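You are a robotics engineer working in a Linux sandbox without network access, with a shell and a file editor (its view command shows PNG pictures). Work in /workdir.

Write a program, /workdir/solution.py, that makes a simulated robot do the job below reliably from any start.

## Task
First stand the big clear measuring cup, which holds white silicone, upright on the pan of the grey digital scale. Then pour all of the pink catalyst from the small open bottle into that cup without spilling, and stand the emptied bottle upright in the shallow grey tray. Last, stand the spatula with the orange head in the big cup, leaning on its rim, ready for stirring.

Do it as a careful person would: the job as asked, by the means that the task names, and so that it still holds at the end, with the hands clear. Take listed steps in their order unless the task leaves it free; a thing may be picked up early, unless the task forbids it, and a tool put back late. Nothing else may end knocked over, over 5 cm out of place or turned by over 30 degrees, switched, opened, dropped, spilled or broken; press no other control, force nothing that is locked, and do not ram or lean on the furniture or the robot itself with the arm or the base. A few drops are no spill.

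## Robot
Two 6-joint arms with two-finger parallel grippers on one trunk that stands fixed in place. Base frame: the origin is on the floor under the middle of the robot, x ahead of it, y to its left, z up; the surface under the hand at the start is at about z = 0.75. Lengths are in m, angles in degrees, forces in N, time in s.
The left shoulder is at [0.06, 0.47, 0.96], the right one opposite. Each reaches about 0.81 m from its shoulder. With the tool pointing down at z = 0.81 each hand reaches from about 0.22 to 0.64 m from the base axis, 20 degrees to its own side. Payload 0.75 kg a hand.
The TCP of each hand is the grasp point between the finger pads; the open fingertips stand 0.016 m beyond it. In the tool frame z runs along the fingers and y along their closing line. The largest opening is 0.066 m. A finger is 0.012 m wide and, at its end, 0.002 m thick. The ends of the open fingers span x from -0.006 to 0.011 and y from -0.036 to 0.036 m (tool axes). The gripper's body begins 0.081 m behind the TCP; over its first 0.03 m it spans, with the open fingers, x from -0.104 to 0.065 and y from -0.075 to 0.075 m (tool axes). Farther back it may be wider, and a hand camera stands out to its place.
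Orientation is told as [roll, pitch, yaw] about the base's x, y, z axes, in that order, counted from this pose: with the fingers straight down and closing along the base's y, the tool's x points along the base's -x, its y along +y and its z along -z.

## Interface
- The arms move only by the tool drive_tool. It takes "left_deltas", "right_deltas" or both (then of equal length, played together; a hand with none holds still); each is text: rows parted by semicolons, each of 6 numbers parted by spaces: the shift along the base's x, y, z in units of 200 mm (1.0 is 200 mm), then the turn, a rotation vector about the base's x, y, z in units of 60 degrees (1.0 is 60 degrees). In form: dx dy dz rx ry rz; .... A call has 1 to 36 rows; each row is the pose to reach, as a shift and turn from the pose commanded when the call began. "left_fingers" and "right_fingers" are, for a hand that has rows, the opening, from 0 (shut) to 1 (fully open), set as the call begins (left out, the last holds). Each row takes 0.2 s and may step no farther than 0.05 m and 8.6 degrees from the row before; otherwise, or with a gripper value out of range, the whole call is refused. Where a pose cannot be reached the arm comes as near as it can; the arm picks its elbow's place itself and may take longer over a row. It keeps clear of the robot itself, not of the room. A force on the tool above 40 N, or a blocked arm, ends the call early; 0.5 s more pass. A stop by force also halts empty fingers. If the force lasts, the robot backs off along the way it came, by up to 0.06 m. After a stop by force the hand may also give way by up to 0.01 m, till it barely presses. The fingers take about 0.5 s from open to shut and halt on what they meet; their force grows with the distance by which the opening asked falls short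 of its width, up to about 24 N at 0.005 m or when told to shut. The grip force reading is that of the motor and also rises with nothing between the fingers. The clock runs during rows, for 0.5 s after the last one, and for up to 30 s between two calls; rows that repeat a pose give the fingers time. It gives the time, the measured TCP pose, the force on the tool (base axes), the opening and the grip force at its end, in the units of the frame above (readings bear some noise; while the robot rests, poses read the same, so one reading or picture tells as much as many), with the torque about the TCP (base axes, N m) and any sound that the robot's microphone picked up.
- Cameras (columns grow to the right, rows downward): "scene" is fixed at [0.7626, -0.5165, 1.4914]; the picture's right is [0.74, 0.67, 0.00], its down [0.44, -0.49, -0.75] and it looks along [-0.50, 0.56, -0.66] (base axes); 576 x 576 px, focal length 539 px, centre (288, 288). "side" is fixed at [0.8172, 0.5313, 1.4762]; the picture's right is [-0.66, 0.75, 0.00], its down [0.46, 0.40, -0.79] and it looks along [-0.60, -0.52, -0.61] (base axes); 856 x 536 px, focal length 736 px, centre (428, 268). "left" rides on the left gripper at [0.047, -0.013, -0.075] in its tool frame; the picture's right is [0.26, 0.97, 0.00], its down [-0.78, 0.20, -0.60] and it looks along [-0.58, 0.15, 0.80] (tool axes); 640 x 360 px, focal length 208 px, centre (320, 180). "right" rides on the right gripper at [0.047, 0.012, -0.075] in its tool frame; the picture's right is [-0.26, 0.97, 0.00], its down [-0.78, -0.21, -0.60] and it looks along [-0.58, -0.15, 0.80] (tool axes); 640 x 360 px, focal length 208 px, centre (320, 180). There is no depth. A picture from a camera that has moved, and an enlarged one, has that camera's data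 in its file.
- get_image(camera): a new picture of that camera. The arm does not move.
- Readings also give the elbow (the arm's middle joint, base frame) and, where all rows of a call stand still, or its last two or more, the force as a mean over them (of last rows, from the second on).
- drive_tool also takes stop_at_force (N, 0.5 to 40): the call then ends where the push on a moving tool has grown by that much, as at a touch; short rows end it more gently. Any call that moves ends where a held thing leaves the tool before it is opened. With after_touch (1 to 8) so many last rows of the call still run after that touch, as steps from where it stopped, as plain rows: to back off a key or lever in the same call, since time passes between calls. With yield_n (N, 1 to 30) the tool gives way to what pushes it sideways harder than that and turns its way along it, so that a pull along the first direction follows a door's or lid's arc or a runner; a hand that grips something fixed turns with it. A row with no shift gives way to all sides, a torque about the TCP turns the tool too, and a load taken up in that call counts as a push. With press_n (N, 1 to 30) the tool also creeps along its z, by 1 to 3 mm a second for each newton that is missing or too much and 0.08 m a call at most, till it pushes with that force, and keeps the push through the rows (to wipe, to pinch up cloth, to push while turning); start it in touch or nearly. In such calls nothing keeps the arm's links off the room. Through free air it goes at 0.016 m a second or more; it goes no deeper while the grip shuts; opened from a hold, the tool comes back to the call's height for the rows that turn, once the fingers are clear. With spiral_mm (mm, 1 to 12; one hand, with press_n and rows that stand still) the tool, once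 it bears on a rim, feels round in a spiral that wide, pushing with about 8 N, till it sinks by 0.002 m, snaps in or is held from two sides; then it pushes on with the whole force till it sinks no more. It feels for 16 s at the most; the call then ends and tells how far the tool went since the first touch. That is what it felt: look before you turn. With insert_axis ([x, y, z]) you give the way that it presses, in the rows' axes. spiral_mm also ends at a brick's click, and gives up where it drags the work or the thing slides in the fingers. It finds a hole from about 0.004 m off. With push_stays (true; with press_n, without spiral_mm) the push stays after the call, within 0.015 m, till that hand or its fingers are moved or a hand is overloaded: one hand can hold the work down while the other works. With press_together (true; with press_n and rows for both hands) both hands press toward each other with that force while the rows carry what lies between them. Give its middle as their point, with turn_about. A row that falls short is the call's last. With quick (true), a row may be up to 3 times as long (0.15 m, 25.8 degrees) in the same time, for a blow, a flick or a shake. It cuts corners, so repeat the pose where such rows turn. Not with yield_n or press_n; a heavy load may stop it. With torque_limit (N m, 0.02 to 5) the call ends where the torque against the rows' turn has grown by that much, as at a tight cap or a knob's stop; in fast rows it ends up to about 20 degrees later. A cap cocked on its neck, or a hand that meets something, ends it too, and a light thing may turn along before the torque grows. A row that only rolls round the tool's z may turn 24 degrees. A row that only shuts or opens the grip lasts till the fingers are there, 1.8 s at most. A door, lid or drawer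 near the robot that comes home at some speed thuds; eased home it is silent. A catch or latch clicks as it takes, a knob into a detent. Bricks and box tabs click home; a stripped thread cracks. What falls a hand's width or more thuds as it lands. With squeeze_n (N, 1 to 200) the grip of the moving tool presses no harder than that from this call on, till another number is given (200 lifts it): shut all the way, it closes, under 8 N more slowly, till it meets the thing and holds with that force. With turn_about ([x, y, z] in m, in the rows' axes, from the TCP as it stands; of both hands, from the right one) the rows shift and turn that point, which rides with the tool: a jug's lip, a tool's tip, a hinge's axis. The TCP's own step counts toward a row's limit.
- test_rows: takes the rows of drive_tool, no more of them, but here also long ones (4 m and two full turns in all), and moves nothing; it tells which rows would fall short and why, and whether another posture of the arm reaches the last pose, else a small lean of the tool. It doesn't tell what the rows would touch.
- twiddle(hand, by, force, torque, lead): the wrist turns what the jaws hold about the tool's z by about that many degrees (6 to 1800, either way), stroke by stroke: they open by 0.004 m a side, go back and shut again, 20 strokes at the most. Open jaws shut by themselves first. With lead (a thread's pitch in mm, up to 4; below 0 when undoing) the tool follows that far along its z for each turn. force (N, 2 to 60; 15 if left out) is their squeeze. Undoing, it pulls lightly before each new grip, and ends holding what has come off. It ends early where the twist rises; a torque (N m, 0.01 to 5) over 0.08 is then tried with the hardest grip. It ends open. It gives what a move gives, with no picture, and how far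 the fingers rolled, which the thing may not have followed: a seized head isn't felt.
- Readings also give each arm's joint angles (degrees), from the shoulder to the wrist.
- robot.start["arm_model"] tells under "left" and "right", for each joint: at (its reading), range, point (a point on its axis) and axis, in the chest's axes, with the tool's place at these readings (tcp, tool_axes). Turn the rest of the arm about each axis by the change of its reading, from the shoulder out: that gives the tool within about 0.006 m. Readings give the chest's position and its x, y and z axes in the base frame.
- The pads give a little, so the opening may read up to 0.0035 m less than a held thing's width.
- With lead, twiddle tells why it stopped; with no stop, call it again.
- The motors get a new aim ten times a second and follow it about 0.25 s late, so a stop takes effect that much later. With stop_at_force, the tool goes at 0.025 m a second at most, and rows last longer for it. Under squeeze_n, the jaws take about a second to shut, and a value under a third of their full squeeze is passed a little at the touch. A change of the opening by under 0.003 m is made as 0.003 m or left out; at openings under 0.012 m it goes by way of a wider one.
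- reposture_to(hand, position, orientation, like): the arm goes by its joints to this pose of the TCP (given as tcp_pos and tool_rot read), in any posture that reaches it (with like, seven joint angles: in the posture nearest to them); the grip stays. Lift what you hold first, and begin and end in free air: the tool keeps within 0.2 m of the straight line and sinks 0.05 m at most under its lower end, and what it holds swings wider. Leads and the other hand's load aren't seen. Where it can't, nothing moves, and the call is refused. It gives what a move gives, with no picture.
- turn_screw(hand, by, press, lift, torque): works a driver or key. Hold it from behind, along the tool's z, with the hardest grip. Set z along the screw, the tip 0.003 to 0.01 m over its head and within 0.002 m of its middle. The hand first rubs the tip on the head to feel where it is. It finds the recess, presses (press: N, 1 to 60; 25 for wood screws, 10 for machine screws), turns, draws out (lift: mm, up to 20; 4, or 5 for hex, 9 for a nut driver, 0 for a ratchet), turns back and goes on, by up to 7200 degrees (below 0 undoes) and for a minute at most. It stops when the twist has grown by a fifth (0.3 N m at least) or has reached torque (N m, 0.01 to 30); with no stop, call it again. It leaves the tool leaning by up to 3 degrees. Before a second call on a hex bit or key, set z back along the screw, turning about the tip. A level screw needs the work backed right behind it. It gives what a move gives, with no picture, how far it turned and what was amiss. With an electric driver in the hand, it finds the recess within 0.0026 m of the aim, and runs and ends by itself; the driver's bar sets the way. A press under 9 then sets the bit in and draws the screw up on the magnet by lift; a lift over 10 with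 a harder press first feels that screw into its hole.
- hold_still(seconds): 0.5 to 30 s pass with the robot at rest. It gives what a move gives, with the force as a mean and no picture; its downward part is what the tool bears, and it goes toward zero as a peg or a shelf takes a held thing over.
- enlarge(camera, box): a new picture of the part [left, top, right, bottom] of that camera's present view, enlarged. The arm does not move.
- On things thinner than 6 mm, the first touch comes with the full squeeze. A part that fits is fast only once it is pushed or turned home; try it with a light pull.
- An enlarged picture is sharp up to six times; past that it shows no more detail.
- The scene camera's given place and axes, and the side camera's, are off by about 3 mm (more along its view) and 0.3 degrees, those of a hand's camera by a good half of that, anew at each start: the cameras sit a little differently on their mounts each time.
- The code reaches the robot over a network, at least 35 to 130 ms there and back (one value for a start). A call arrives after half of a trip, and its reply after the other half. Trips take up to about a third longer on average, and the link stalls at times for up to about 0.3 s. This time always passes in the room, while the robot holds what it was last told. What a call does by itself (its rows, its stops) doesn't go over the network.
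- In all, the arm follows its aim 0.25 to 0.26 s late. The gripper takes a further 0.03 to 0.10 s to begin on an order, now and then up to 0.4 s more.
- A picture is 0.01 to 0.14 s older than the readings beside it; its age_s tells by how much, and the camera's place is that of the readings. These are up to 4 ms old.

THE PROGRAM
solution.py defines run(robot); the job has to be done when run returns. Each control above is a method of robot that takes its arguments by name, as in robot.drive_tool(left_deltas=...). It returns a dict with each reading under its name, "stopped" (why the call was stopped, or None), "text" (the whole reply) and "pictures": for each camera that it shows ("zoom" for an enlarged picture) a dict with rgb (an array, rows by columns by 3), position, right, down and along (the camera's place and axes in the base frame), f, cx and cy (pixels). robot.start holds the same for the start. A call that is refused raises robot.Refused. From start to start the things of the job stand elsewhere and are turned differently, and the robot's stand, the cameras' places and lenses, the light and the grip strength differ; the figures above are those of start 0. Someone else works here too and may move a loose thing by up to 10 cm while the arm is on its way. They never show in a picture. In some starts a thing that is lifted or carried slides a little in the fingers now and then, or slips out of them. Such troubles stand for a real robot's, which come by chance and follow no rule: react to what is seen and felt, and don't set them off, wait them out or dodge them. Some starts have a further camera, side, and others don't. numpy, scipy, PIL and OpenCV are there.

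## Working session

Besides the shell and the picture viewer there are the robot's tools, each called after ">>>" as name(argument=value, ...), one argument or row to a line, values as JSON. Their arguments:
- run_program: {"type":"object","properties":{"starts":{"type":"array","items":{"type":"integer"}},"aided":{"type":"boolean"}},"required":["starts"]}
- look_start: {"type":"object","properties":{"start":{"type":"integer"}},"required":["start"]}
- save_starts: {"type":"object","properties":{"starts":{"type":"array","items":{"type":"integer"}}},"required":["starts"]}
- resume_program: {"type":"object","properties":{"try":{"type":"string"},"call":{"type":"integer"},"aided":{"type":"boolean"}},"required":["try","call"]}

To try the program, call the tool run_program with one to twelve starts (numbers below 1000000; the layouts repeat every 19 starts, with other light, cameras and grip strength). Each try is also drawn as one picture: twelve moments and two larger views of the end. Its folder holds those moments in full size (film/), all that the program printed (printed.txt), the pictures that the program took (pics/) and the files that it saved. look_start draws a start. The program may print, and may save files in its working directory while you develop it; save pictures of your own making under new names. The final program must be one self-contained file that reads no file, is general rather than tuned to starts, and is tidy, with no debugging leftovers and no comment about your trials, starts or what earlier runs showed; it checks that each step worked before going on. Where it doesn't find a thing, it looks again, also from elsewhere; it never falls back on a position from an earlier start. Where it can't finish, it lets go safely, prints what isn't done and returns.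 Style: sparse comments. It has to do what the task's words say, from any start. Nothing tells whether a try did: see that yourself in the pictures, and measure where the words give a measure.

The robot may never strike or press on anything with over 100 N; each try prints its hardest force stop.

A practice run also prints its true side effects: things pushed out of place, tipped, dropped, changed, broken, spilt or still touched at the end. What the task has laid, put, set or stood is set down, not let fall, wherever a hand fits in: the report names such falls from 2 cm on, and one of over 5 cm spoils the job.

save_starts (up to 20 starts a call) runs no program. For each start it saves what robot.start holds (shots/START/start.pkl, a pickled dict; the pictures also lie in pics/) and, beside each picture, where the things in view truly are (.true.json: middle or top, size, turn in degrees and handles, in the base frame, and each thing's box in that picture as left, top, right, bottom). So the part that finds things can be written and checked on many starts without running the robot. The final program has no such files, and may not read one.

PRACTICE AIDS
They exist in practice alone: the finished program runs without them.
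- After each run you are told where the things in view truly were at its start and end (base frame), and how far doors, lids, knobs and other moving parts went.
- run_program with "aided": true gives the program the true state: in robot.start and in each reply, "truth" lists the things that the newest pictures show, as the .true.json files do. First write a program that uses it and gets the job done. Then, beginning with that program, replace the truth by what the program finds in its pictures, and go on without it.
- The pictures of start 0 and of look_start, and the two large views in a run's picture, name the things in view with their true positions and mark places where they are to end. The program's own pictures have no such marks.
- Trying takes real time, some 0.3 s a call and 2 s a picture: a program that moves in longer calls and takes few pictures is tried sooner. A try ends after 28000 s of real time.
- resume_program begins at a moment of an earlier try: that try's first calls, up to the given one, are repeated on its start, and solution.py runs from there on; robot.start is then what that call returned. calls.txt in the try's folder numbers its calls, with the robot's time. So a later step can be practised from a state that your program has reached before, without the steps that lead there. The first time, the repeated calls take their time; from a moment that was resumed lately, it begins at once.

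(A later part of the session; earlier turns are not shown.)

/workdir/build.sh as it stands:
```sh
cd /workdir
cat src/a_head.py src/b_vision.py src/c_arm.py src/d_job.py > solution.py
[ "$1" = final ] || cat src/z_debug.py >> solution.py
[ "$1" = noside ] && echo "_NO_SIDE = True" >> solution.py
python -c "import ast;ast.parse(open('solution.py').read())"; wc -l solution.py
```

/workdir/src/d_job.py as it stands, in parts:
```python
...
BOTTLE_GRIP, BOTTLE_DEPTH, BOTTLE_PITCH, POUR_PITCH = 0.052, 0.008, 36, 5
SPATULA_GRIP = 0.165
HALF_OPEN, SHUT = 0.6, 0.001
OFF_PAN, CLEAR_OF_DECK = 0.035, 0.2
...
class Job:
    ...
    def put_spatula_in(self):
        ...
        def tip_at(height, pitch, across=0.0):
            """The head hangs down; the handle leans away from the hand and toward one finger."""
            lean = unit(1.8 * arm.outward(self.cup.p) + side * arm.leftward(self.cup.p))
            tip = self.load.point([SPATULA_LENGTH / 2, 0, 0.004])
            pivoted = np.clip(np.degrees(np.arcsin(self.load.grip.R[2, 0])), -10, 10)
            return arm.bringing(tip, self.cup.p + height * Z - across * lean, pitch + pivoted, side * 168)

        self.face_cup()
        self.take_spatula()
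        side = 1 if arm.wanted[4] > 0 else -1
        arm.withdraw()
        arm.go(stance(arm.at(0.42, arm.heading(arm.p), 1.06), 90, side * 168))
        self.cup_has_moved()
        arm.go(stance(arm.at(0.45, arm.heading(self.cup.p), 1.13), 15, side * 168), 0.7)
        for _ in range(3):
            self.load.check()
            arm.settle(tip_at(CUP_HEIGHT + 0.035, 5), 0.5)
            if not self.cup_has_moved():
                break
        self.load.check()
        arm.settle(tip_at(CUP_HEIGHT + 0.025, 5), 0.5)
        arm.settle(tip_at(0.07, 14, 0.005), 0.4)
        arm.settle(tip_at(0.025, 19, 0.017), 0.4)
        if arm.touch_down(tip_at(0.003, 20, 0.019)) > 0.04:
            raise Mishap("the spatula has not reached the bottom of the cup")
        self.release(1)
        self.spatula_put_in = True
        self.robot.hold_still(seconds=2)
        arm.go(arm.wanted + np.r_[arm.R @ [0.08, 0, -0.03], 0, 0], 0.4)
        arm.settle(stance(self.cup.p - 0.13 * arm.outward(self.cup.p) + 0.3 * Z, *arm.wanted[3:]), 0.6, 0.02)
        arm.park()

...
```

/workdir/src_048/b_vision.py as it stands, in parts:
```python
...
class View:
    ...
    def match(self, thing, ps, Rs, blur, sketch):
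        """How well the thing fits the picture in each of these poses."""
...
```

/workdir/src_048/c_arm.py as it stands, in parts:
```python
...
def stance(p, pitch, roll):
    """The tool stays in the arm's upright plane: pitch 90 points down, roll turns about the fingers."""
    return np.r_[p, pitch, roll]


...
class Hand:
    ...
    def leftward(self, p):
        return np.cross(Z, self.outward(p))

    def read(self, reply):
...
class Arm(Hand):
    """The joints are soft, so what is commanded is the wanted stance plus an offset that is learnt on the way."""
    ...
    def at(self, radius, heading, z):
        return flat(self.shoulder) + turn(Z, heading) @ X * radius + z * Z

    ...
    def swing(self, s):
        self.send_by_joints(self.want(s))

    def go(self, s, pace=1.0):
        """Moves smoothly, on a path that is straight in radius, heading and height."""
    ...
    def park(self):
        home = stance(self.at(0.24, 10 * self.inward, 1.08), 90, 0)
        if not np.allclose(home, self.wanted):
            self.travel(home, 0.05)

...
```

>>> run_program(
  starts=[136,117],
  aided=true,
)

```text
start 136: the program ran to its end; ended at 378 s after 218 calls; force stops 0; side effects: none; picture: runs/053_start136/film.png
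truly, at the start (base frame, m): big measuring cup middle [0.283, 0.321, 0.811], turned -17.0 degrees; scale pan top [0.342, 0.05, 0.775], turned -88.0 degrees; catalyst bottle middle [0.47, -0.04, 0.804], turned -135.0 degrees; drying tray middle [0.298, -0.126, 0.761], turned -1.0 degrees; mixing spatula middle [0.361, -0.346, 0.754], turned 65.0 degrees; scale tare key middle [0.251, 0.003, 0.772], slid to -0.0 (shut 0.0, open 0.002); scale power key middle [0.251, 0.097, 0.772], slid to -0.0 (shut 0.0, open 0.002); digital scale middle [0.32, 0.05, 0.762], turned -90.0 degrees; silicone can cap middle [0.56, -0.286, 0.92], turned -82.0 degrees
truly, at the end (base frame, m): big measuring cup middle [0.283, 0.321, 0.811], turned -17.0 degrees; scale pan top [0.342, 0.05, 0.775], turned -88.0 degrees; catalyst bottle middle [0.47, -0.04, 0.804], turned -135.0 degrees; drying tray middle [0.298, -0.126, 0.761], turned -1.0 degrees; mixing spatula middle [0.361, -0.346, 0.754], turned 65.0 degrees; scale tare key middle [0.251, 0.003, 0.772], slid to -0.0 (shut 0.0, open 0.002); digital scale middle [0.32, 0.05, 0.762], turned -90.0 degrees; scale power key middle [0.251, 0.097, 0.772], slid to -0.0 (shut 0.0, open 0.002); silicone can cap middle [0.56, -0.286, 0.92], turned -82.0 degrees; catalyst bottle cap middle [0.53, -0.19, 0.757], turned -90.0 degrees; microfibre cloth middle [0.515, 0.568, 0.761], its own corners [[0.439, 0.651, 0.753], [0.436, 0.641, 0.759], [0.423, 0.636, 0.762], [0.445, 0.652, 0.77]], 27% lying open; can of silicone middle [0.565, -0.318, 0.843], turned -82.0 degrees; notebook middle [0.265, 0.735, 0.756], turned 7.0 degrees
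truly, parts that move: scale tare key slides from 0 (shut) to 2 (open) mm: -0 at the start, -0 to -0 on the way, -0 at the end; scale power key slides from 0 (shut) to 2 (open) mm: -0 at the start, -0 to -0 on the way, -0 at the end
3 -167 q4 max 6 mean 2.0 [[0, 4, 'stopped in row 8 (right hand): the arm was blocked; the comm', [3, -3, -160]], [1, 4, 'stopped (right hand): the arm was blocked; the commanded pos', [1, -3, -158]], [2, 4, 'stopped in row 5 (right hand): the arm was blocked; the comm', [8, -3, -163]], [3, 4, 'stopped (right hand): the arm was blocked; the commanded pos', [4, -4, -159]], [4, 4, 'stopped (right hand): the arm was blocked; the commanded pos', [3, -3, -158]], [5, 0, 'stopped in row 1 (right hand): the arm was blocked; the comm', [3, -3, -158]]]
3 -160 q4 max 6 mean 2.1 []
5.5 -167 q4 max 3 mean 1.1 [[1, 4, 'stopped in row 8 (right hand): the arm was blocked; the comm', [5, -6, -164]], [5, 4, 'stopped in row 13 (right hand): the arm was blocked; the com', [8, -6, -163]], [6, 0, 'stopped in row 1 (right hand): the arm was blocked; the comm', [3, -6, -161]], [7, 0, 'stopped in row 3 (right hand): the arm was blocked; the comm', [2, -6, -161]]]

start 117: the program ran to its end; ended at 355 s after 204 calls; force stops 0; side effects: none; picture: runs/053_start117/film.png
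truly, at the start (base frame, m): big measuring cup middle [0.283, 0.321, 0.811], turned -17.0 degrees; scale pan top [0.342, 0.05, 0.775], turned -88.0 degrees; catalyst bottle middle [0.47, -0.04, 0.804], turned -135.0 degrees; drying tray middle [0.298, -0.126, 0.761], turned -1.0 degrees; mixing spatula middle [0.361, -0.346, 0.754], turned 65.0 degrees; scale tare key middle [0.251, 0.003, 0.772], slid to -0.0 (shut 0.0, open 0.002); scale power key middle [0.251, 0.097, 0.772], slid to -0.0 (shut 0.0, open 0.002); digital scale middle [0.32, 0.05, 0.762], turned -90.0 degrees; silicone can cap middle [0.56, -0.286, 0.92], turned -82.0 degrees
truly, at the end (base frame, m): big measuring cup middle [0.283, 0.321, 0.811], turned -17.0 degrees; scale pan top [0.342, 0.05, 0.775], turned -88.0 degrees; catalyst bottle middle [0.47, -0.04, 0.804], turned -135.0 degrees; drying tray middle [0.298, -0.126, 0.761], turned -1.0 degrees; mixing spatula middle [0.361, -0.346, 0.754], turned 65.0 degrees; scale tare key middle [0.251, 0.003, 0.772], slid to -0.0 (shut 0.0, open 0.002); digital scale middle [0.32, 0.05, 0.762], turned -90.0 degrees; scale power key middle [0.251, 0.097, 0.772], slid to -0.0 (shut 0.0, open 0.002); silicone can cap middle [0.56, -0.286, 0.92], turned -82.0 degrees; microfibre cloth middle [0.515, 0.568, 0.761], its own corners [[0.439, 0.651, 0.753], [0.435, 0.641, 0.759], [0.423, 0.636, 0.762], [0.445, 0.652, 0.77]], 27% lying open; catalyst bottle cap middle [0.53, -0.19, 0.757], turned -90.0 degrees; notebook middle [0.265, 0.735, 0.756], turned 7.0 degrees
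truly, parts that move: scale tare key slides from 0 (shut) to 2 (open) mm: -0 at the start, -0 to -0 on the way, -0 at the end; scale power key slides from 0 (shut) to 2 (open) mm: -0 at the start, -0 to -0 on the way, -0 at the end
3 -167 q4 max 8 mean 3.6 [[0, 4, 'stopped in row 13 (right hand): the arm was blocked; the com', [4, -4, -160]], [1, 0, 'stopped in row 3 (right hand): the arm was blocked; the comm', [1, -3, -158]], [2, 1, 'stopped in row 10 (right hand): the arm was blocked; the com', [5, -3, -162]], [3, 1, 'stopped (right hand): the arm was blocked; the commanded pos', [7, -3, -158]], [4, 1, 'stopped in row 5 (right hand): the arm was blocked; the comm', [5, -3, -161]], [5, 1, 'stopped (right hand): the arm was blocked; the commanded pos', [3, -3, -159]], [6, 0, 'stopped in row 1 (right hand): the arm was blocked; the comm', [2, -4, -158]], [7, 0, 'stopped (right hand): the arm was blocked; the commanded pos', [3, -3, -158]], [8, 0, 'stopped in row 3 (right hand): the arm was blocked; the comm', [2, -3, -158]]]
3 -160 q4 max 8 mean 2.2 []
5.5 -167 q4 max 4 mean 1.4 [[0, 4, 'stopped in row 13 (right hand): the arm was blocked; the com', [2, -6, -160]], [8, 4, 'stopped in row 13 (right hand): the arm was blocked; the com', [3, -6, -162]]]
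```

```bash
cd /workdir; sh build.sh final; md5sum solution.py; cat runs/053_*/printed.txt
```

```text
1113 solution.py
718ff27d6c766de5bc79761fc1f5b002  solution.py
3 -167 q4 max 8 mean 3.6 [[0, 4, 'stopped in row 13 (right hand): the arm was blocked; the com', [4, -4, -160]], [1, 0, 'stopped in row 3 (right hand): the arm was blocked; the comm', [1, -3, -158]], [2, 1, 'stopped in row 10 (right hand): the arm was blocked; the com', [5, -3, -162]], [3, 1, 'stopped (right hand): the arm was blocked; the commanded pos', [7, -3, -158]], [4, 1, 'stopped in row 5 (right hand): the arm was blocked; the comm', [5, -3, -161]], [5, 1, 'stopped (right hand): the arm was blocked; the commanded pos', [3, -3, -159]], [6, 0, 'stopped in row 1 (right hand): the arm was blocked; the comm', [2, -4, -158]], [7, 0, 'stopped (right hand): the arm was blocked; the commanded pos', [3, -3, -158]], [8, 0, 'stopped in row 3 (right hand): the arm was blocked; the comm', [2, -3, -158]]]
3 -160 q4 max 8 mean 2.2 []
5.5 -167 q4 max 4 mean 1.4 [[0, 4, 'stopped in row 13 (right hand): the arm was blocked; the com', [2, -6, -160]], [8, 4, 'stopped in row 13 (right hand): the arm was blocked; the com', [3, -6, -162]]]
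3 -167 q4 max 6 mean 2.0 [[0, 4, 'stopped in row 8 (right hand): the arm was blocked; the comm', [3, -3, -160]], [1, 4, 'stopped (right hand): the arm was blocked; the commanded pos', [1, -3, -158]], [2, 4, 'stopped in row 5 (right hand): the arm was blocked; the comm', [8, -3, -163]], [3, 4, 'stopped (right hand): the arm was blocked; the commanded pos', [4, -4, -159]], [4, 4, 'stopped (right hand): the arm was blocked; the commanded pos', [3, -3, -158]], [5, 0, 'stopped in row 1 (right hand): the arm was blocked; the comm', [3, -3, -158]]]
3 -160 q4 max 6 mean 2.1 []
5.5 -167 q4 max 3 mean 1.1 [[1, 4, 'stopped in row 8 (right hand): the arm was blocked; the comm', [5, -6, -164]], [5, 4, 'stopped in row 13 (right hand): the arm was blocked; the com', [8, -6, -163]], [6, 0, 'stopped in row 1 (right hand): the arm was blocked; the comm', [3, -6, -161]], [7, 0, 'stopped in row 3 (right hand): the arm was blocked; the comm', [2, -6, -161]]]
```

```bash
cd /workdir; cat > src/e9.py <<'E'


def run(robot):
    arm = Arm(robot, "right")
    rng = np.random.default_rng(1)
    Arm(robot, "left").park()
    arm.park()
    first = abs(robot.start["truth"][0]["centre"][0] * 0 + min(t["centre"][0] for t in robot.start["truth"] if t["name"] == "digital scale") - 0.32) < 0.01
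    for extra, roll in (((0, -165), (0, -163), (0, -161), (4, -167), (4, -173)) if first else ((0, 163), (0, 167), (0, 173), (4, 167), (4, 173))):
        out, worst = [], []
        arm.offset = np.zeros(5)
        arm.swing(stance(arm.at(0.42, 50, 1.06), 90, roll))
        for k in range(6):
            r, h = rng.uniform(-1, 2) + extra, 61 + rng.uniform(-1, 1)
            try:
                arm.offset = np.zeros(5)
                arm.swing(stance(arm.at(0.45, h, 1.13), 15, roll))
                for n, (rad, dh, z, pitch, pace) in enumerate(((.585, -3.5, 1.105, 15, .5), (.61, -3, 1.02, 24, .4), (.615, -3, .945, 22, .4),
                                                (.618, -4.5, 1.021, 22, .4), (.46, 0, 1.078, 22, .6))):
                    arm.go(stance(arm.at(rad, h + dh, z), pitch + r, roll), pace)
                    worst.append(abs(arm.joints[4] + arm.joints[6] - roll))
            except Mishap as m:
                out.append([k, n, str(m)[-75:-55], [round(q) for q in arm.joints[4:]]])
        print(extra, roll, "roll err max %.0f mean %.1f" % (max(worst or [0]), np.mean(worst or [0])), [(o[0], o[1], o[3]) for o in out])
E
cat src/a_head.py src/b_vision.py src/c_arm.py src/d_job.py src/e9.py > solution.py
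```

```text
(no output)
```

>>> run_program(
  starts=[136,131],
  aided=true,
)

```text
start 136: the program ran to its end; ended at 403 s after 234 calls; force stops 0; side effects: none; picture: runs/054_start136/film.png
truly, at the start (base frame, m): big measuring cup middle [0.283, 0.321, 0.811], turned -17.0 degrees; scale pan top [0.342, 0.05, 0.775], turned -88.0 degrees; catalyst bottle middle [0.47, -0.04, 0.804], turned -135.0 degrees; drying tray middle [0.298, -0.126, 0.761], turned -1.0 degrees; mixing spatula middle [0.361, -0.346, 0.754], turned 65.0 degrees; scale tare key middle [0.251, 0.003, 0.772], slid to -0.0 (shut 0.0, open 0.002); scale power key middle [0.251, 0.097, 0.772], slid to -0.0 (shut 0.0, open 0.002); digital scale middle [0.32, 0.05, 0.762], turned -90.0 degrees; silicone can cap middle [0.56, -0.286, 0.92], turned -82.0 degrees
truly, at the end (base frame, m): big measuring cup middle [0.283, 0.321, 0.811], turned -17.0 degrees; scale pan top [0.342, 0.05, 0.775], turned -88.0 degrees; catalyst bottle middle [0.47, -0.04, 0.804], turned -135.0 degrees; drying tray middle [0.298, -0.126, 0.761], turned -1.0 degrees; mixing spatula middle [0.361, -0.346, 0.754], turned 65.0 degrees; scale tare key middle [0.251, 0.003, 0.772], slid to -0.0 (shut 0.0, open 0.002); digital scale middle [0.32, 0.05, 0.762], turned -90.0 degrees; scale power key middle [0.251, 0.097, 0.772], slid to -0.0 (shut 0.0, open 0.002); silicone can cap middle [0.56, -0.286, 0.92], turned -82.0 degrees; microfibre cloth middle [0.515, 0.568, 0.761], its own corners [[0.439, 0.651, 0.753], [0.436, 0.641, 0.759], [0.423, 0.636, 0.762], [0.445, 0.652, 0.77]], 27% lying open; notebook middle [0.265, 0.735, 0.756], turned 7.0 degrees
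truly, parts that move: scale tare key slides from 0 (shut) to 2 (open) mm: -0 at the start, -0 to -0 on the way, -0 at the end; scale power key slides from 0 (shut) to 2 (open) mm: -0 at the start, -0 to -0 on the way, -0 at the end
0 -165 roll err max 7 mean 1.3 [(2, 4, [4, -3, -159]), (3, 0, [4, -3, -158]), (4, 4, [4, -3, -161]), (5, 0, [4, -3, -158])]
0 -163 roll err max 6 mean 0.8 [(0, 4, [7, -4, -160]), (1, 0, [6, -3, -158]), (4, 4, [5, -3, -160])]
0 -161 roll err max 3 mean 0.4 []
4 -167 roll err max 0 mean 0.1 []
4 -173 roll err max 0 mean 0.0 [(0, 0, [2, -4, -163]), (1, 0, [2, -4, -159]), (2, 0, [1, -4, -158]), (3, 0, [-3, -3, -158]), (4, 0, [-1, -3, -158]), (5, 0, [0, -3, -158])]

start 131: the program ran to its end; ended at 453 s after 265 calls; force stops 0; side effects: none; picture: runs/054_start131/film.png
truly, at the start (base frame, m): big measuring cup middle [0.315, 0.381, 0.811], turned 43.0 degrees; scale pan top [0.392, 0.1, 0.775], turned -88.0 degrees; catalyst bottle middle [0.491, -0.134, 0.804], turned -101.0 degrees; drying tray middle [0.305, -0.052, 0.761], turned 6.0 degrees; mixing spatula middle [0.436, -0.248, 0.754], turned 23.0 degrees; scale power key middle [0.301, 0.147, 0.772], slid to -0.0 (shut 0.0, open 0.002); scale tare key middle [0.301, 0.053, 0.772], slid to -0.0 (shut 0.0, open 0.002); digital scale middle [0.37, 0.1, 0.762], turned -90.0 degrees; silicone can cap middle [0.61, -0.236, 0.92], turned -82.0 degrees
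truly, at the end (base frame, m): big measuring cup middle [0.315, 0.381, 0.811], turned 43.0 degrees; scale pan top [0.392, 0.1, 0.775], turned -88.0 degrees; catalyst bottle middle [0.491, -0.134, 0.804], turned -101.0 degrees; drying tray middle [0.305, -0.052, 0.761], turned 6.0 degrees; mixing spatula middle [0.436, -0.248, 0.754], turned 23.0 degrees; scale tare key middle [0.301, 0.053, 0.772], slid to -0.0 (shut 0.0, open 0.002); digital scale middle [0.37, 0.1, 0.762], turned -90.0 degrees; scale power key middle [0.301, 0.147, 0.772], slid to -0.0 (shut 0.0, open 0.002); silicone can cap middle [0.61, -0.236, 0.92], turned -82.0 degrees; catalyst bottle cap middle [0.58, -0.14, 0.757], turned -90.0 degrees; can of silicone middle [0.615, -0.268, 0.843], turned -82.0 degrees
truly, parts that move: scale power key slides from 0 (shut) to 2 (open) mm: -0 at the start, -0 to -0 on the way, -0 at the end; scale tare key slides from 0 (shut) to 2 (open) mm: -0 at the start, -0 to -0 on the way, -0 at the end; glue gun trigger turns from 0 (shut) to 20 (open) degrees: -0 at the start, -0 to -0 on the way, -0 at the end
0 163 roll err max 0 mean 0.1 []
0 167 roll err max 3 mean 0.3 []
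0 173 roll err max 6 mean 2.4 [(0, 0, [-5, -4, 168]), (3, 0, [-5, -4, 168])]
4 167 roll err max 0 mean 0.1 []
4 173 roll err max 2 mean 0.3 [(0, 0, [-6, -4, 168]), (1, 0, [-5, -3, 168]), (2, 0, [-4, -4, 168]), (3, 0, [-4, -3, 168])]
```

```bash
cd /workdir; sh build.sh final; md5sum solution.py
```

```text
1113 solution.py
718ff27d6c766de5bc79761fc1f5b002  solution.py
```

```bash
cd /workdir; cat > t_zone.py <<'E'
import re,glob,numpy as np
for f in sorted(glob.glob('runs/03[6-9]*/trace.txt')+glob.glob('runs/04[0-9]*/trace.txt')):
    sp=[];po=[]
    for l in open(f):
        m=re.match(r'\s*([\d.]+)\s+go r \[(.*?)\].*off \[(.*?)\].* w ([\d.]+) q \[(.*?)\]',l)
        if not m: continue
        s=[float(x) for x in m[2].split()]; o=[float(x) for x in m[3].split()]; q=[int(x) for x in m[5].split()]; w=float(m[4])
        if s[3]<50 and abs(s[4])==168 and w<.02: sp.append((s[4]+o[4],q[5],s[2]))
        if s[4]<=-155 and .03<w<.05 and s[2]<1.03 and s[3]<12: po.append((s[4]+o[4],q[5]))
    if sp:
        sp=np.array(sp); low=sp[sp[:,2]<1.04]
        print(f[5:-10],'roll %.0f'%np.median(sp[:,0]),'in-cup bend',(low[:,1].min(),low[:,1].max()) if len(low) else None,'n in zone',int(((sp[:,1]<0)&(sp[:,1]>-8)).sum()),'| pour',[(int(a),b) for a,b in po[:3]])
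E
python t_zone.py | sed 's/np.float64//g'
```

```text
036_start60 roll -168 in-cup bend ((-22.0), (-16.0)) n in zone 1 | pour [(-155, -30), (-170, -34), (-170, -30)]
036_start76 roll -165 in-cup bend ((-12.0), (-4.0)) n in zone 16 | pour [(-153, -20), (-168, -25), (-168, -21)]
036_start77 roll 169 in-cup bend ((-12.0), (-4.0)) n in zone 17 | pour [(-154, -21), (-169, -26), (-169, -21)]
036_start78 roll 168 in-cup bend ((-6.0), (4.0)) n in zone 3 | pour [(-155, -14), (-170, -18), (-170, -14)]
036_start79 roll -168 in-cup bend ((-16.0), (-10.0)) n in zone 0 | pour [(-155, -30), (-170, -34), (-170, -30)]
036_start80 roll -176 in-cup bend ((3.0), (10.0)) n in zone 8 | pour [(-160, -6), (-176, -11), (-176, -7)]
036_start81 roll -168 in-cup bend ((-3.0), (8.0)) n in zone 10 | pour [(-155, -5), (-170, -10), (-170, -5)]
036_start82 roll 170 in-cup bend ((-8.0), (4.0)) n in zone 3 | pour [(-153, -18), (-168, -22), (-168, -19)]
037_start76 roll -165 in-cup bend ((-13.0), (-5.0)) n in zone 16 | pour [(-152, -22), (-167, -26), (-167, -21)]
037_start81 roll -168 in-cup bend ((4.0), (13.0)) n in zone 7 | pour [(-155, -7), (-170, -12), (-170, -8)]
037_start83 roll 173 in-cup bend ((-13.0), (-5.0)) n in zone 12 | pour [(-150, -22), (-165, -27), (-165, -23)]
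037_start85 roll -163 in-cup bend ((-5.0), (4.0)) n in zone 3 | pour [(-150, -13), (-165, -17), (-165, -14)]
037_start86 roll -167 in-cup bend ((-10.0), (-4.0)) n in zone 16 | pour [(-154, -21), (-170, -26), (-170, -22)]
038_start81 roll -168 in-cup bend ((4.0), (15.0)) n in zone 8 | pour [(-155, -8), (-170, -13), (-170, -9)]
038_start84 roll 168 in-cup bend ((-19.0), (-12.0)) n in zone 1 | pour [(-154, -32), (-169, -36), (-169, -31)]
038_start87 roll -163 in-cup bend ((-12.0), (-5.0)) n in zone 13 | pour [(-151, -22), (-166, -26), (-166, -22)]
038_start88 roll 171 in-cup bend ((6.0), (16.0)) n in zone 2 | pour [(-152, -10), (-168, -15), (-168, -11)]
038_start89 roll 167 in-cup bend ((-4.0), (8.0)) n in zone 3 | pour [(-155, -11), (-170, -16), (-170, -12)]
038_start90 roll -163 in-cup bend ((-10.0), (-3.0)) n in zone 17 | pour [(-150, -18), (-165, -22), (-165, -18)]
038_start91 roll 167 in-cup bend ((-18.0), (-11.0)) n in zone 1 | pour [(-156, -25), (-171, -29), (-171, -25)]
038_start92 roll 170 in-cup bend ((-8.0), (4.0)) n in zone 2 | pour [(-153, -18), (-168, -22), (-168, -19)]
039_start100 roll -168 in-cup bend ((3.0), (14.0)) n in zone 5 | pour [(-155, -7), (-170, -12), (-170, -8)]
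039_start101 roll 169 in-cup bend ((4.0), (8.0)) n in zone 4 | pour [(-154, -19), (-169, -23), (-169, -19)]
039_start93 roll 165 in-cup bend ((-18.0), (-11.0)) n in zone 1 | pour [(-157, -24), (-173, -28), (-173, -24)]
039_start94 roll -167 in-cup bend ((-7.0), (4.0)) n in zone 4 | pour [(-155, -17), (-170, -21), (-170, -17)]
039_start95 roll -163 in-cup bend ((-8.0), (-3.0)) n in zone 20 | pour [(-151, -21), (-166, -25), (-166, -21)]
039_start96 roll 170 in-cup bend ((-3.0), (6.0)) n in zone 8 | pour [(-153, -23), (-168, -26), (-168, -22)]
039_start97 roll 168 in-cup bend ((3.0), (10.0)) n in zone 6 | pour [(-155, -14), (-170, -18), (-170, -14)]
039_start98 roll -167 in-cup bend ((-13.0), (-8.0)) n in zone 1 | pour [(-154, -30), (-169, -34), (-169, -30)]
039_start99 roll -173 in-cup bend ((3.0), (12.0)) n in zone 4 | pour [(-160, -7), (-175, -12), (-175, -8)]
040_start102 roll 175 in-cup bend ((-14.0), (-11.0)) n in zone 1 | pour [(-149, -27), (-164, -31), (-164, -26)]
040_start103 roll 168 in-cup bend ((-21.0), (-18.0)) n in zone 1 | pour [(-155, -29), (-170, -34), (-170, -29)]
040_start104 roll -162 in-cup bend ((-6.0), (-4.0)) n in zone 12 | pour [(-149, -16), (-165, -20), (-165, -16)]
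040_start105 roll -167 in-cup bend ((-13.0), (-10.0)) n in zone 1 | pour [(-154, -22), (-169, -27), (-169, -23)]
040_start106 roll -163 in-cup bend ((-13.0), (-9.0)) n in zone 1 | pour [(-150, -21), (-166, -25), (-166, -21)]
040_start107 roll 170 in-cup bend ((8.0), (12.0)) n in zone 1 | pour [(-153, -8), (-168, -13), (-168, -9)]
040_start108 roll 167 in-cup bend ((-8.0), (-4.0)) n in zone 20 | pour [(-155, -16), (-170, -20), (-170, -16)]
040_start95 roll -164 in-cup bend ((-9.0), (-6.0)) n in zone 10 | pour [(-151, -20), (-166, -26), (-166, -22)]
042_start107 roll 170 in-cup bend ((12.0), (18.0)) n in zone 1 | pour [(-153, -10), (-168, -14), (-168, -11)]
042_start109 roll -164 in-cup bend ((-13.0), (-9.0)) n in zone 1 | pour [(-152, -17), (-167, -21), (-167, -17)]
042_start110 roll 168 in-cup bend ((-16.0), (-13.0)) n in zone 1 | pour [(-155, -24), (-170, -29), (-170, -24)]
042_start111 roll 169 in-cup bend ((-8.0), (-4.0)) n in zone 17 | pour [(-154, -14), (-169, -18), (-169, -14)]
042_start112 roll 166 in-cup bend ((3.0), (5.0)) n in zone 9 | pour [(-157, -23), (-172, -27), (-172, -23)]
042_start113 roll -167 in-cup bend ((-7.0), (-4.0)) n in zone 20 | pour [(-155, -16), (-170, -21), (-170, -17)]
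042_start69 roll 170 in-cup bend ((6.0), (10.0)) n in zone 1 | pour [(-153, -10), (-169, -15), (-169, -10)]
042_start81 roll -168 in-cup bend ((4.0), (8.0)) n in zone 5 | pour [(-155, -8), (-170, -14), (-170, -10)]
046_start129 roll -167 in-cup bend ((-18.0), (-13.0)) n in zone 1 | pour [(-160, -37)]
047_start129 roll -166 in-cup bend ((-7.0), (-3.0)) n in zone 18 | pour [(-160, -37)]
049_start136 roll -167 in-cup bend ((-16.0), (-11.0)) n in zone 0 | pour [(-154, -30), (-169, -34), (-169, -29)]
```

```bash
cd /workdir; python - <<'E'
p='src/d_job.py'; s=open(p).read()
def rep(a,b):
    global s
    assert s.count(a)==1,(a,s.count(a)); s=s.replace(a,b)
rep("SPATULA_GRIP = 0.165\n","SPATULA_GRIP, SPATULA_ROLL = 0.165, 168\n")
rep("+ side * arm.leftward(self.cup.p))","+ arm.leftward(self.cup.p))")
rep("pitch + pivoted, side * 168)","pitch + pivoted, SPATULA_ROLL)")
rep("        side = 1 if arm.wanted[4] > 0 else -1\n","")
rep("1.06), 90, side * 168))","1.06), 90, SPATULA_ROLL))")
rep("1.13), 15, side * 168), 0.7)","1.13), 15, SPATULA_ROLL), 0.7)")
rep("+ 0.3 * Z, *arm.wanted[3:]), 0.6, 0.02)","+ 0.3 * Z, 35, SPATULA_ROLL), 0.6, 0.02)")
rep("the handle leans away from the hand and toward one finger.","the handle leans away from the hand and to its left.")
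open(p,'w').write(s)
E
diff src_048/d_job.py src/d_job.py; sh build.sh
```

```text
5c5
< SPATULA_GRIP = 0.165
---
> SPATULA_GRIP, SPATULA_ROLL = 0.165, 168
336,337c336,337
<             """The head hangs down; the handle leans away from the hand and toward one finger."""
<             lean = unit(1.8 * arm.outward(self.cup.p) + side * arm.leftward(self.cup.p))
---
>             """The head hangs down; the handle leans away from the hand and to its left."""
>             lean = unit(1.8 * arm.outward(self.cup.p) + arm.leftward(self.cup.p))
340c340
<             return arm.bringing(tip, self.cup.p + height * Z - across * lean, pitch + pivoted, side * 168)
---
>             return arm.bringing(tip, self.cup.p + height * Z - across * lean, pitch + pivoted, SPATULA_ROLL)
344d343
<         side = 1 if arm.wanted[4] > 0 else -1
346c345
<         arm.go(stance(arm.at(0.42, arm.heading(arm.p), 1.06), 90, side * 168))
---
>         arm.go(stance(arm.at(0.42, arm.heading(arm.p), 1.06), 90, SPATULA_ROLL))
348c347
<         arm.go(stance(arm.at(0.45, arm.heading(self.cup.p), 1.13), 15, side * 168), 0.7)
---
>         arm.go(stance(arm.at(0.45, arm.heading(self.cup.p), 1.13), 15, SPATULA_ROLL), 0.7)
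364c363
<         arm.settle(stance(self.cup.p - 0.13 * arm.outward(self.cup.p) + 0.3 * Z, *arm.wanted[3:]), 0.6, 0.02)
---
>         arm.settle(stance(self.cup.p - 0.13 * arm.outward(self.cup.p) + 0.3 * Z, 35, SPATULA_ROLL), 0.6, 0.02)
1191 solution.py
```

>>> run_program(
  starts=[136,137,132,133],
  aided=true,
)

```text
start 136: the program ran to its end; ended at 889 s after 562 calls; force stops 0; side effects: none; picture: runs/055_start136/film.png
truly, at the start (base frame, m): big measuring cup middle [0.283, 0.321, 0.811], turned -17.0 degrees; scale pan top [0.342, 0.05, 0.775], turned -88.0 degrees; catalyst bottle middle [0.47, -0.04, 0.804], turned -135.0 degrees; drying tray middle [0.298, -0.126, 0.761], turned -1.0 degrees; mixing spatula middle [0.361, -0.346, 0.754], turned 65.0 degrees; scale tare key middle [0.251, 0.003, 0.772], slid to -0.0 (shut 0.0, open 0.002); scale power key middle [0.251, 0.097, 0.772], slid to -0.0 (shut 0.0, open 0.002); digital scale middle [0.32, 0.05, 0.762], turned -90.0 degrees; silicone can cap middle [0.56, -0.286, 0.92], turned -82.0 degrees
truly, at the end (base frame, m): big measuring cup middle [0.343, 0.045, 0.836], turned -26.0 degrees; scale pan top [0.342, 0.049, 0.775], turned -88.0 degrees; catalyst bottle middle [0.295, -0.142, 0.808], turned -120.0 degrees; drying tray middle [0.301, -0.123, 0.761], turned -1.0 degrees; mixing spatula middle [0.341, 0.071, 0.874], turned -84.0 degrees; silicone can cap middle [0.56, -0.286, 0.92], turned -82.0 degrees; can of silicone middle [0.565, -0.318, 0.843], turned -82.0 degrees; small measuring cup middle [0.53, -0.475, 0.788], turned -70.0 degrees; hot glue stick middle [0.23, -0.625, 0.755], turned -15.0 degrees; used stick with cured rubber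 on it middle [0.35, -0.65, 0.751], turned -78.0 degrees; hot glue stick middle [0.22, -0.655, 0.755], turned -2.0 degrees; microfibre cloth middle [0.515, 0.568, 0.761], its own corners [[0.439, 0.651, 0.753], [0.436, 0.641, 0.759], [0.423, 0.636, 0.762], [0.445, 0.652, 0.77]], 27% lying open; wooden mixing stick middle [0.634, -0.485, 0.827], turned -164.0 degrees; wooden mixing stick middle [0.651, -0.449, 0.827], turned 102.0 degrees; notebook middle [0.265, 0.735, 0.756], turned 7.0 degrees
truly, parts that move: scale tare key slides from 0 (shut) to 2 (open) mm: -0 at the start, -0 to -0 on the way, -0 at the end; scale power key slides from 0 (shut) to 2 (open) mm: -0 at the start, -0 to -0 on the way, -0 at the end; glue gun trigger turns from 0 (shut) to 20 (open) degrees: -0 at the start, -0 to -0 on the way, -0 at the end
t 888.2 real 2204 pics 144 done 4 ['44.3 MISHAP stopped in row 26 (left hand): the held thing le', '313.4 MISHAP stopped in row 3 (right hand): the arm was bloc', '419.2 MISHAP stopped in row 3 (right hand): the arm was bloc', '524.8 MISHAP stopped in row 3 (right hand): the arm was bloc', '629.5 MISHAP stopped in row 10 (right hand): the arm was blo']

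start 137: the program ran to its end; ended at 355 s after 251 calls; force stops 0; side effects: none; picture: runs/055_start137/film.png
truly, at the start (base frame, m): big measuring cup middle [0.468, 0.412, 0.811], turned 40.0 degrees; scale pan top [0.442, 0.15, 0.775], turned -88.0 degrees; catalyst bottle middle [0.502, -0.075, 0.804], turned -4.0 degrees; drying tray middle [0.325, -0.022, 0.761], turned 15.0 degrees; mixing spatula middle [0.499, -0.264, 0.754], turned -162.0 degrees; scale power key middle [0.351, 0.197, 0.772], slid to -0.0 (shut 0.0, open 0.002); scale tare key middle [0.351, 0.103, 0.772], slid to -0.0 (shut 0.0, open 0.002); digital scale middle [0.42, 0.15, 0.762], turned -90.0 degrees; silicone can cap middle [0.66, -0.186, 0.92], turned -82.0 degrees
truly, at the end (base frame, m): big measuring cup middle [0.437, 0.149, 0.836], turned 15.0 degrees; scale pan top [0.442, 0.15, 0.775], turned -88.0 degrees; catalyst bottle middle [0.327, -0.017, 0.808], turned 14.0 degrees; drying tray middle [0.327, -0.019, 0.761], turned 15.0 degrees; mixing spatula middle [0.435, 0.175, 0.874], turned -89.0 degrees; hot glue stick middle [0.33, -0.525, 0.755], turned -15.0 degrees; hot glue stick middle [0.32, -0.555, 0.755], turned -2.0 degrees; used stick with cured rubber on it middle [0.45, -0.55, 0.751], turned -78.0 degrees; scale power key middle [0.351, 0.197, 0.772], slid to -0.0 (shut 0.0, open 0.002); glue gun trigger middle [0.36, -0.697, 0.766], turned to -0.0 degrees (shut 0.0, open 20.0); cordless glue gun middle [0.353, -0.705, 0.766], turned -70.0 degrees; digital scale middle [0.42, 0.15, 0.762], turned -90.0 degrees; small measuring cup middle [0.63, -0.375, 0.788], turned -70.0 degrees
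truly, parts that move: scale power key slides from 0 (shut) to 2 (open) mm: -0 at the start, -0 to -0 on the way, -0 at the end; scale tare key slides from 0 (shut) to 2 (open) mm: -0 at the start, -0 to -0 on the way, -0 at the end; glue gun trigger turns from 0 (shut) to 20 (open) degrees: -0 at the start, -0 to -0 on the way, -0 at the end
t 354.4 real 1220 pics 73 done 4 []

start 132: the program ran to its end; ended at 343 s after 244 calls; force stops 0; side effects: none; picture: runs/055_start132/film.png
truly, at the start (base frame, m): big measuring cup middle [0.433, 0.278, 0.811], turned 108.0 degrees; scale pan top [0.442, 0.1, 0.775], turned -88.0 degrees; catalyst bottle middle [0.562, -0.004, 0.804], turned -70.0 degrees; drying tray middle [0.32, -0.103, 0.761], turned -162.0 degrees; mixing spatula middle [0.362, -0.289, 0.754], turned 179.0 degrees; scale power key middle [0.351, 0.147, 0.772], slid to -0.0 (shut 0.0, open 0.002); scale tare key middle [0.351, 0.053, 0.772], slid to -0.0 (shut 0.0, open 0.002); digital scale middle [0.42, 0.1, 0.762], turned -90.0 degrees
truly, at the end (base frame, m): big measuring cup middle [0.443, 0.093, 0.836], turned 99.0 degrees; scale pan top [0.442, 0.1, 0.775], turned -88.0 degrees; catalyst bottle middle [0.319, -0.098, 0.808], turned -58.0 degrees; drying tray middle [0.321, -0.101, 0.761], turned -162.0 degrees; mixing spatula middle [0.443, 0.119, 0.874], turned -91.0 degrees; hot glue stick middle [0.33, -0.575, 0.755], turned -15.0 degrees; hot glue stick middle [0.32, -0.605, 0.755], turned -2.0 degrees; used stick with cured rubber on it middle [0.45, -0.6, 0.751], turned -78.0 degrees; scale power key middle [0.351, 0.147, 0.772], slid to -0.0 (shut 0.0, open 0.002); silicone can cap middle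 [0.66, -0.236, 0.92], turned -82.0 degrees; small measuring cup middle [0.63, -0.425, 0.788], turned -70.0 degrees; glue gun trigger middle [0.36, -0.747, 0.766], turned to -0.0 degrees (shut 0.0, open 20.0)
truly, parts that move: scale power key slides from 0 (shut) to 2 (open) mm: -0 at the start, -0 to -0 on the way, -0 at the end; scale tare key slides from 0 (shut) to 2 (open) mm: -0 at the start, -0 to -0 on the way, -0 at the end; glue gun trigger turns from 0 (shut) to 20 (open) degrees: -0 at the start, -0 to -0 on the way, -0 at the end
t 342.5 real 1145 pics 72 done 4 []

start 133: the program ran to its end; ended at 307 s after 284 calls; force stops 0; side effects: catalyst bottle tipped; spilled 48 ml or g; something was spilt; picture: runs/055_start133/film.png
truly, at the start (base frame, m): big measuring cup middle [0.358, 0.287, 0.811], turned -55.0 degrees; scale pan top [0.392, 0.1, 0.775], turned -88.0 degrees; catalyst bottle middle [0.46, -0.197, 0.804], turned -126.0 degrees; drying tray middle [0.29, -0.08, 0.761], turned -90.0 degrees; mixing spatula middle [0.366, -0.273, 0.754], turned 175.0 degrees; scale power key middle [0.301, 0.147, 0.772], slid to -0.0 (shut 0.0, open 0.002); scale tare key middle [0.301, 0.053, 0.772], slid to -0.0 (shut 0.0, open 0.002); digital scale middle [0.37, 0.1, 0.762], turned -90.0 degrees; silicone can cap middle [0.61, -0.236, 0.92], turned -82.0 degrees
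truly, at the end (base frame, m): big measuring cup middle [0.393, 0.093, 0.836], turned -62.0 degrees; scale pan top [0.392, 0.1, 0.775], turned -88.0 degrees; catalyst bottle middle [0.407, -0.216, 0.772], turned -65.0 degrees; drying tray middle [0.29, -0.08, 0.761], turned -90.0 degrees; mixing spatula middle [0.366, -0.273, 0.754], turned 175.0 degrees; hot glue stick middle [0.28, -0.575, 0.755], turned -15.0 degrees; hot glue stick middle [0.27, -0.605, 0.755], turned -2.0 degrees; used stick with cured rubber on it middle [0.4, -0.6, 0.751], turned -78.0 degrees; silicone can cap middle [0.61, -0.236, 0.92], turned -82.0 degrees; small measuring cup middle [0.58, -0.425, 0.788], turned -70.0 degrees; scale power key middle [0.301, 0.147, 0.772], slid to -0.0 (shut 0.0, open 0.002); can of silicone middle [0.615, -0.268, 0.843], turned -82.0 degrees; glue gun trigger middle [0.31, -0.747, 0.766], turned to -0.0 degrees (shut 0.0, open 20.0)
truly, parts that move: scale power key slides from 0 (shut) to 2 (open) mm: -0 at the start, -0 to -0 on the way, -0 at the end; scale tare key slides from 0 (shut) to 2 (open) mm: -0 at the start, -0 to -0 on the way, -0 at the end; glue gun trigger turns from 0 (shut) to 20 (open) degrees: -0 at the start, -0 to -0 on the way, -0 at the end
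Not done: pour catalyst into cup, stand bottle in tray, stand spatula in cup (the bottle is not where it was)
t 306.8 real 1044 pics 168 done 1 ['121.0 MISHAP stopped in row 6 (right hand): the held thing l', '164.5 bottle is not where it was', '208.0 bottle is not where it was', '252.9 bottle is not where it was', '299.6 bottle is not where it was']
```

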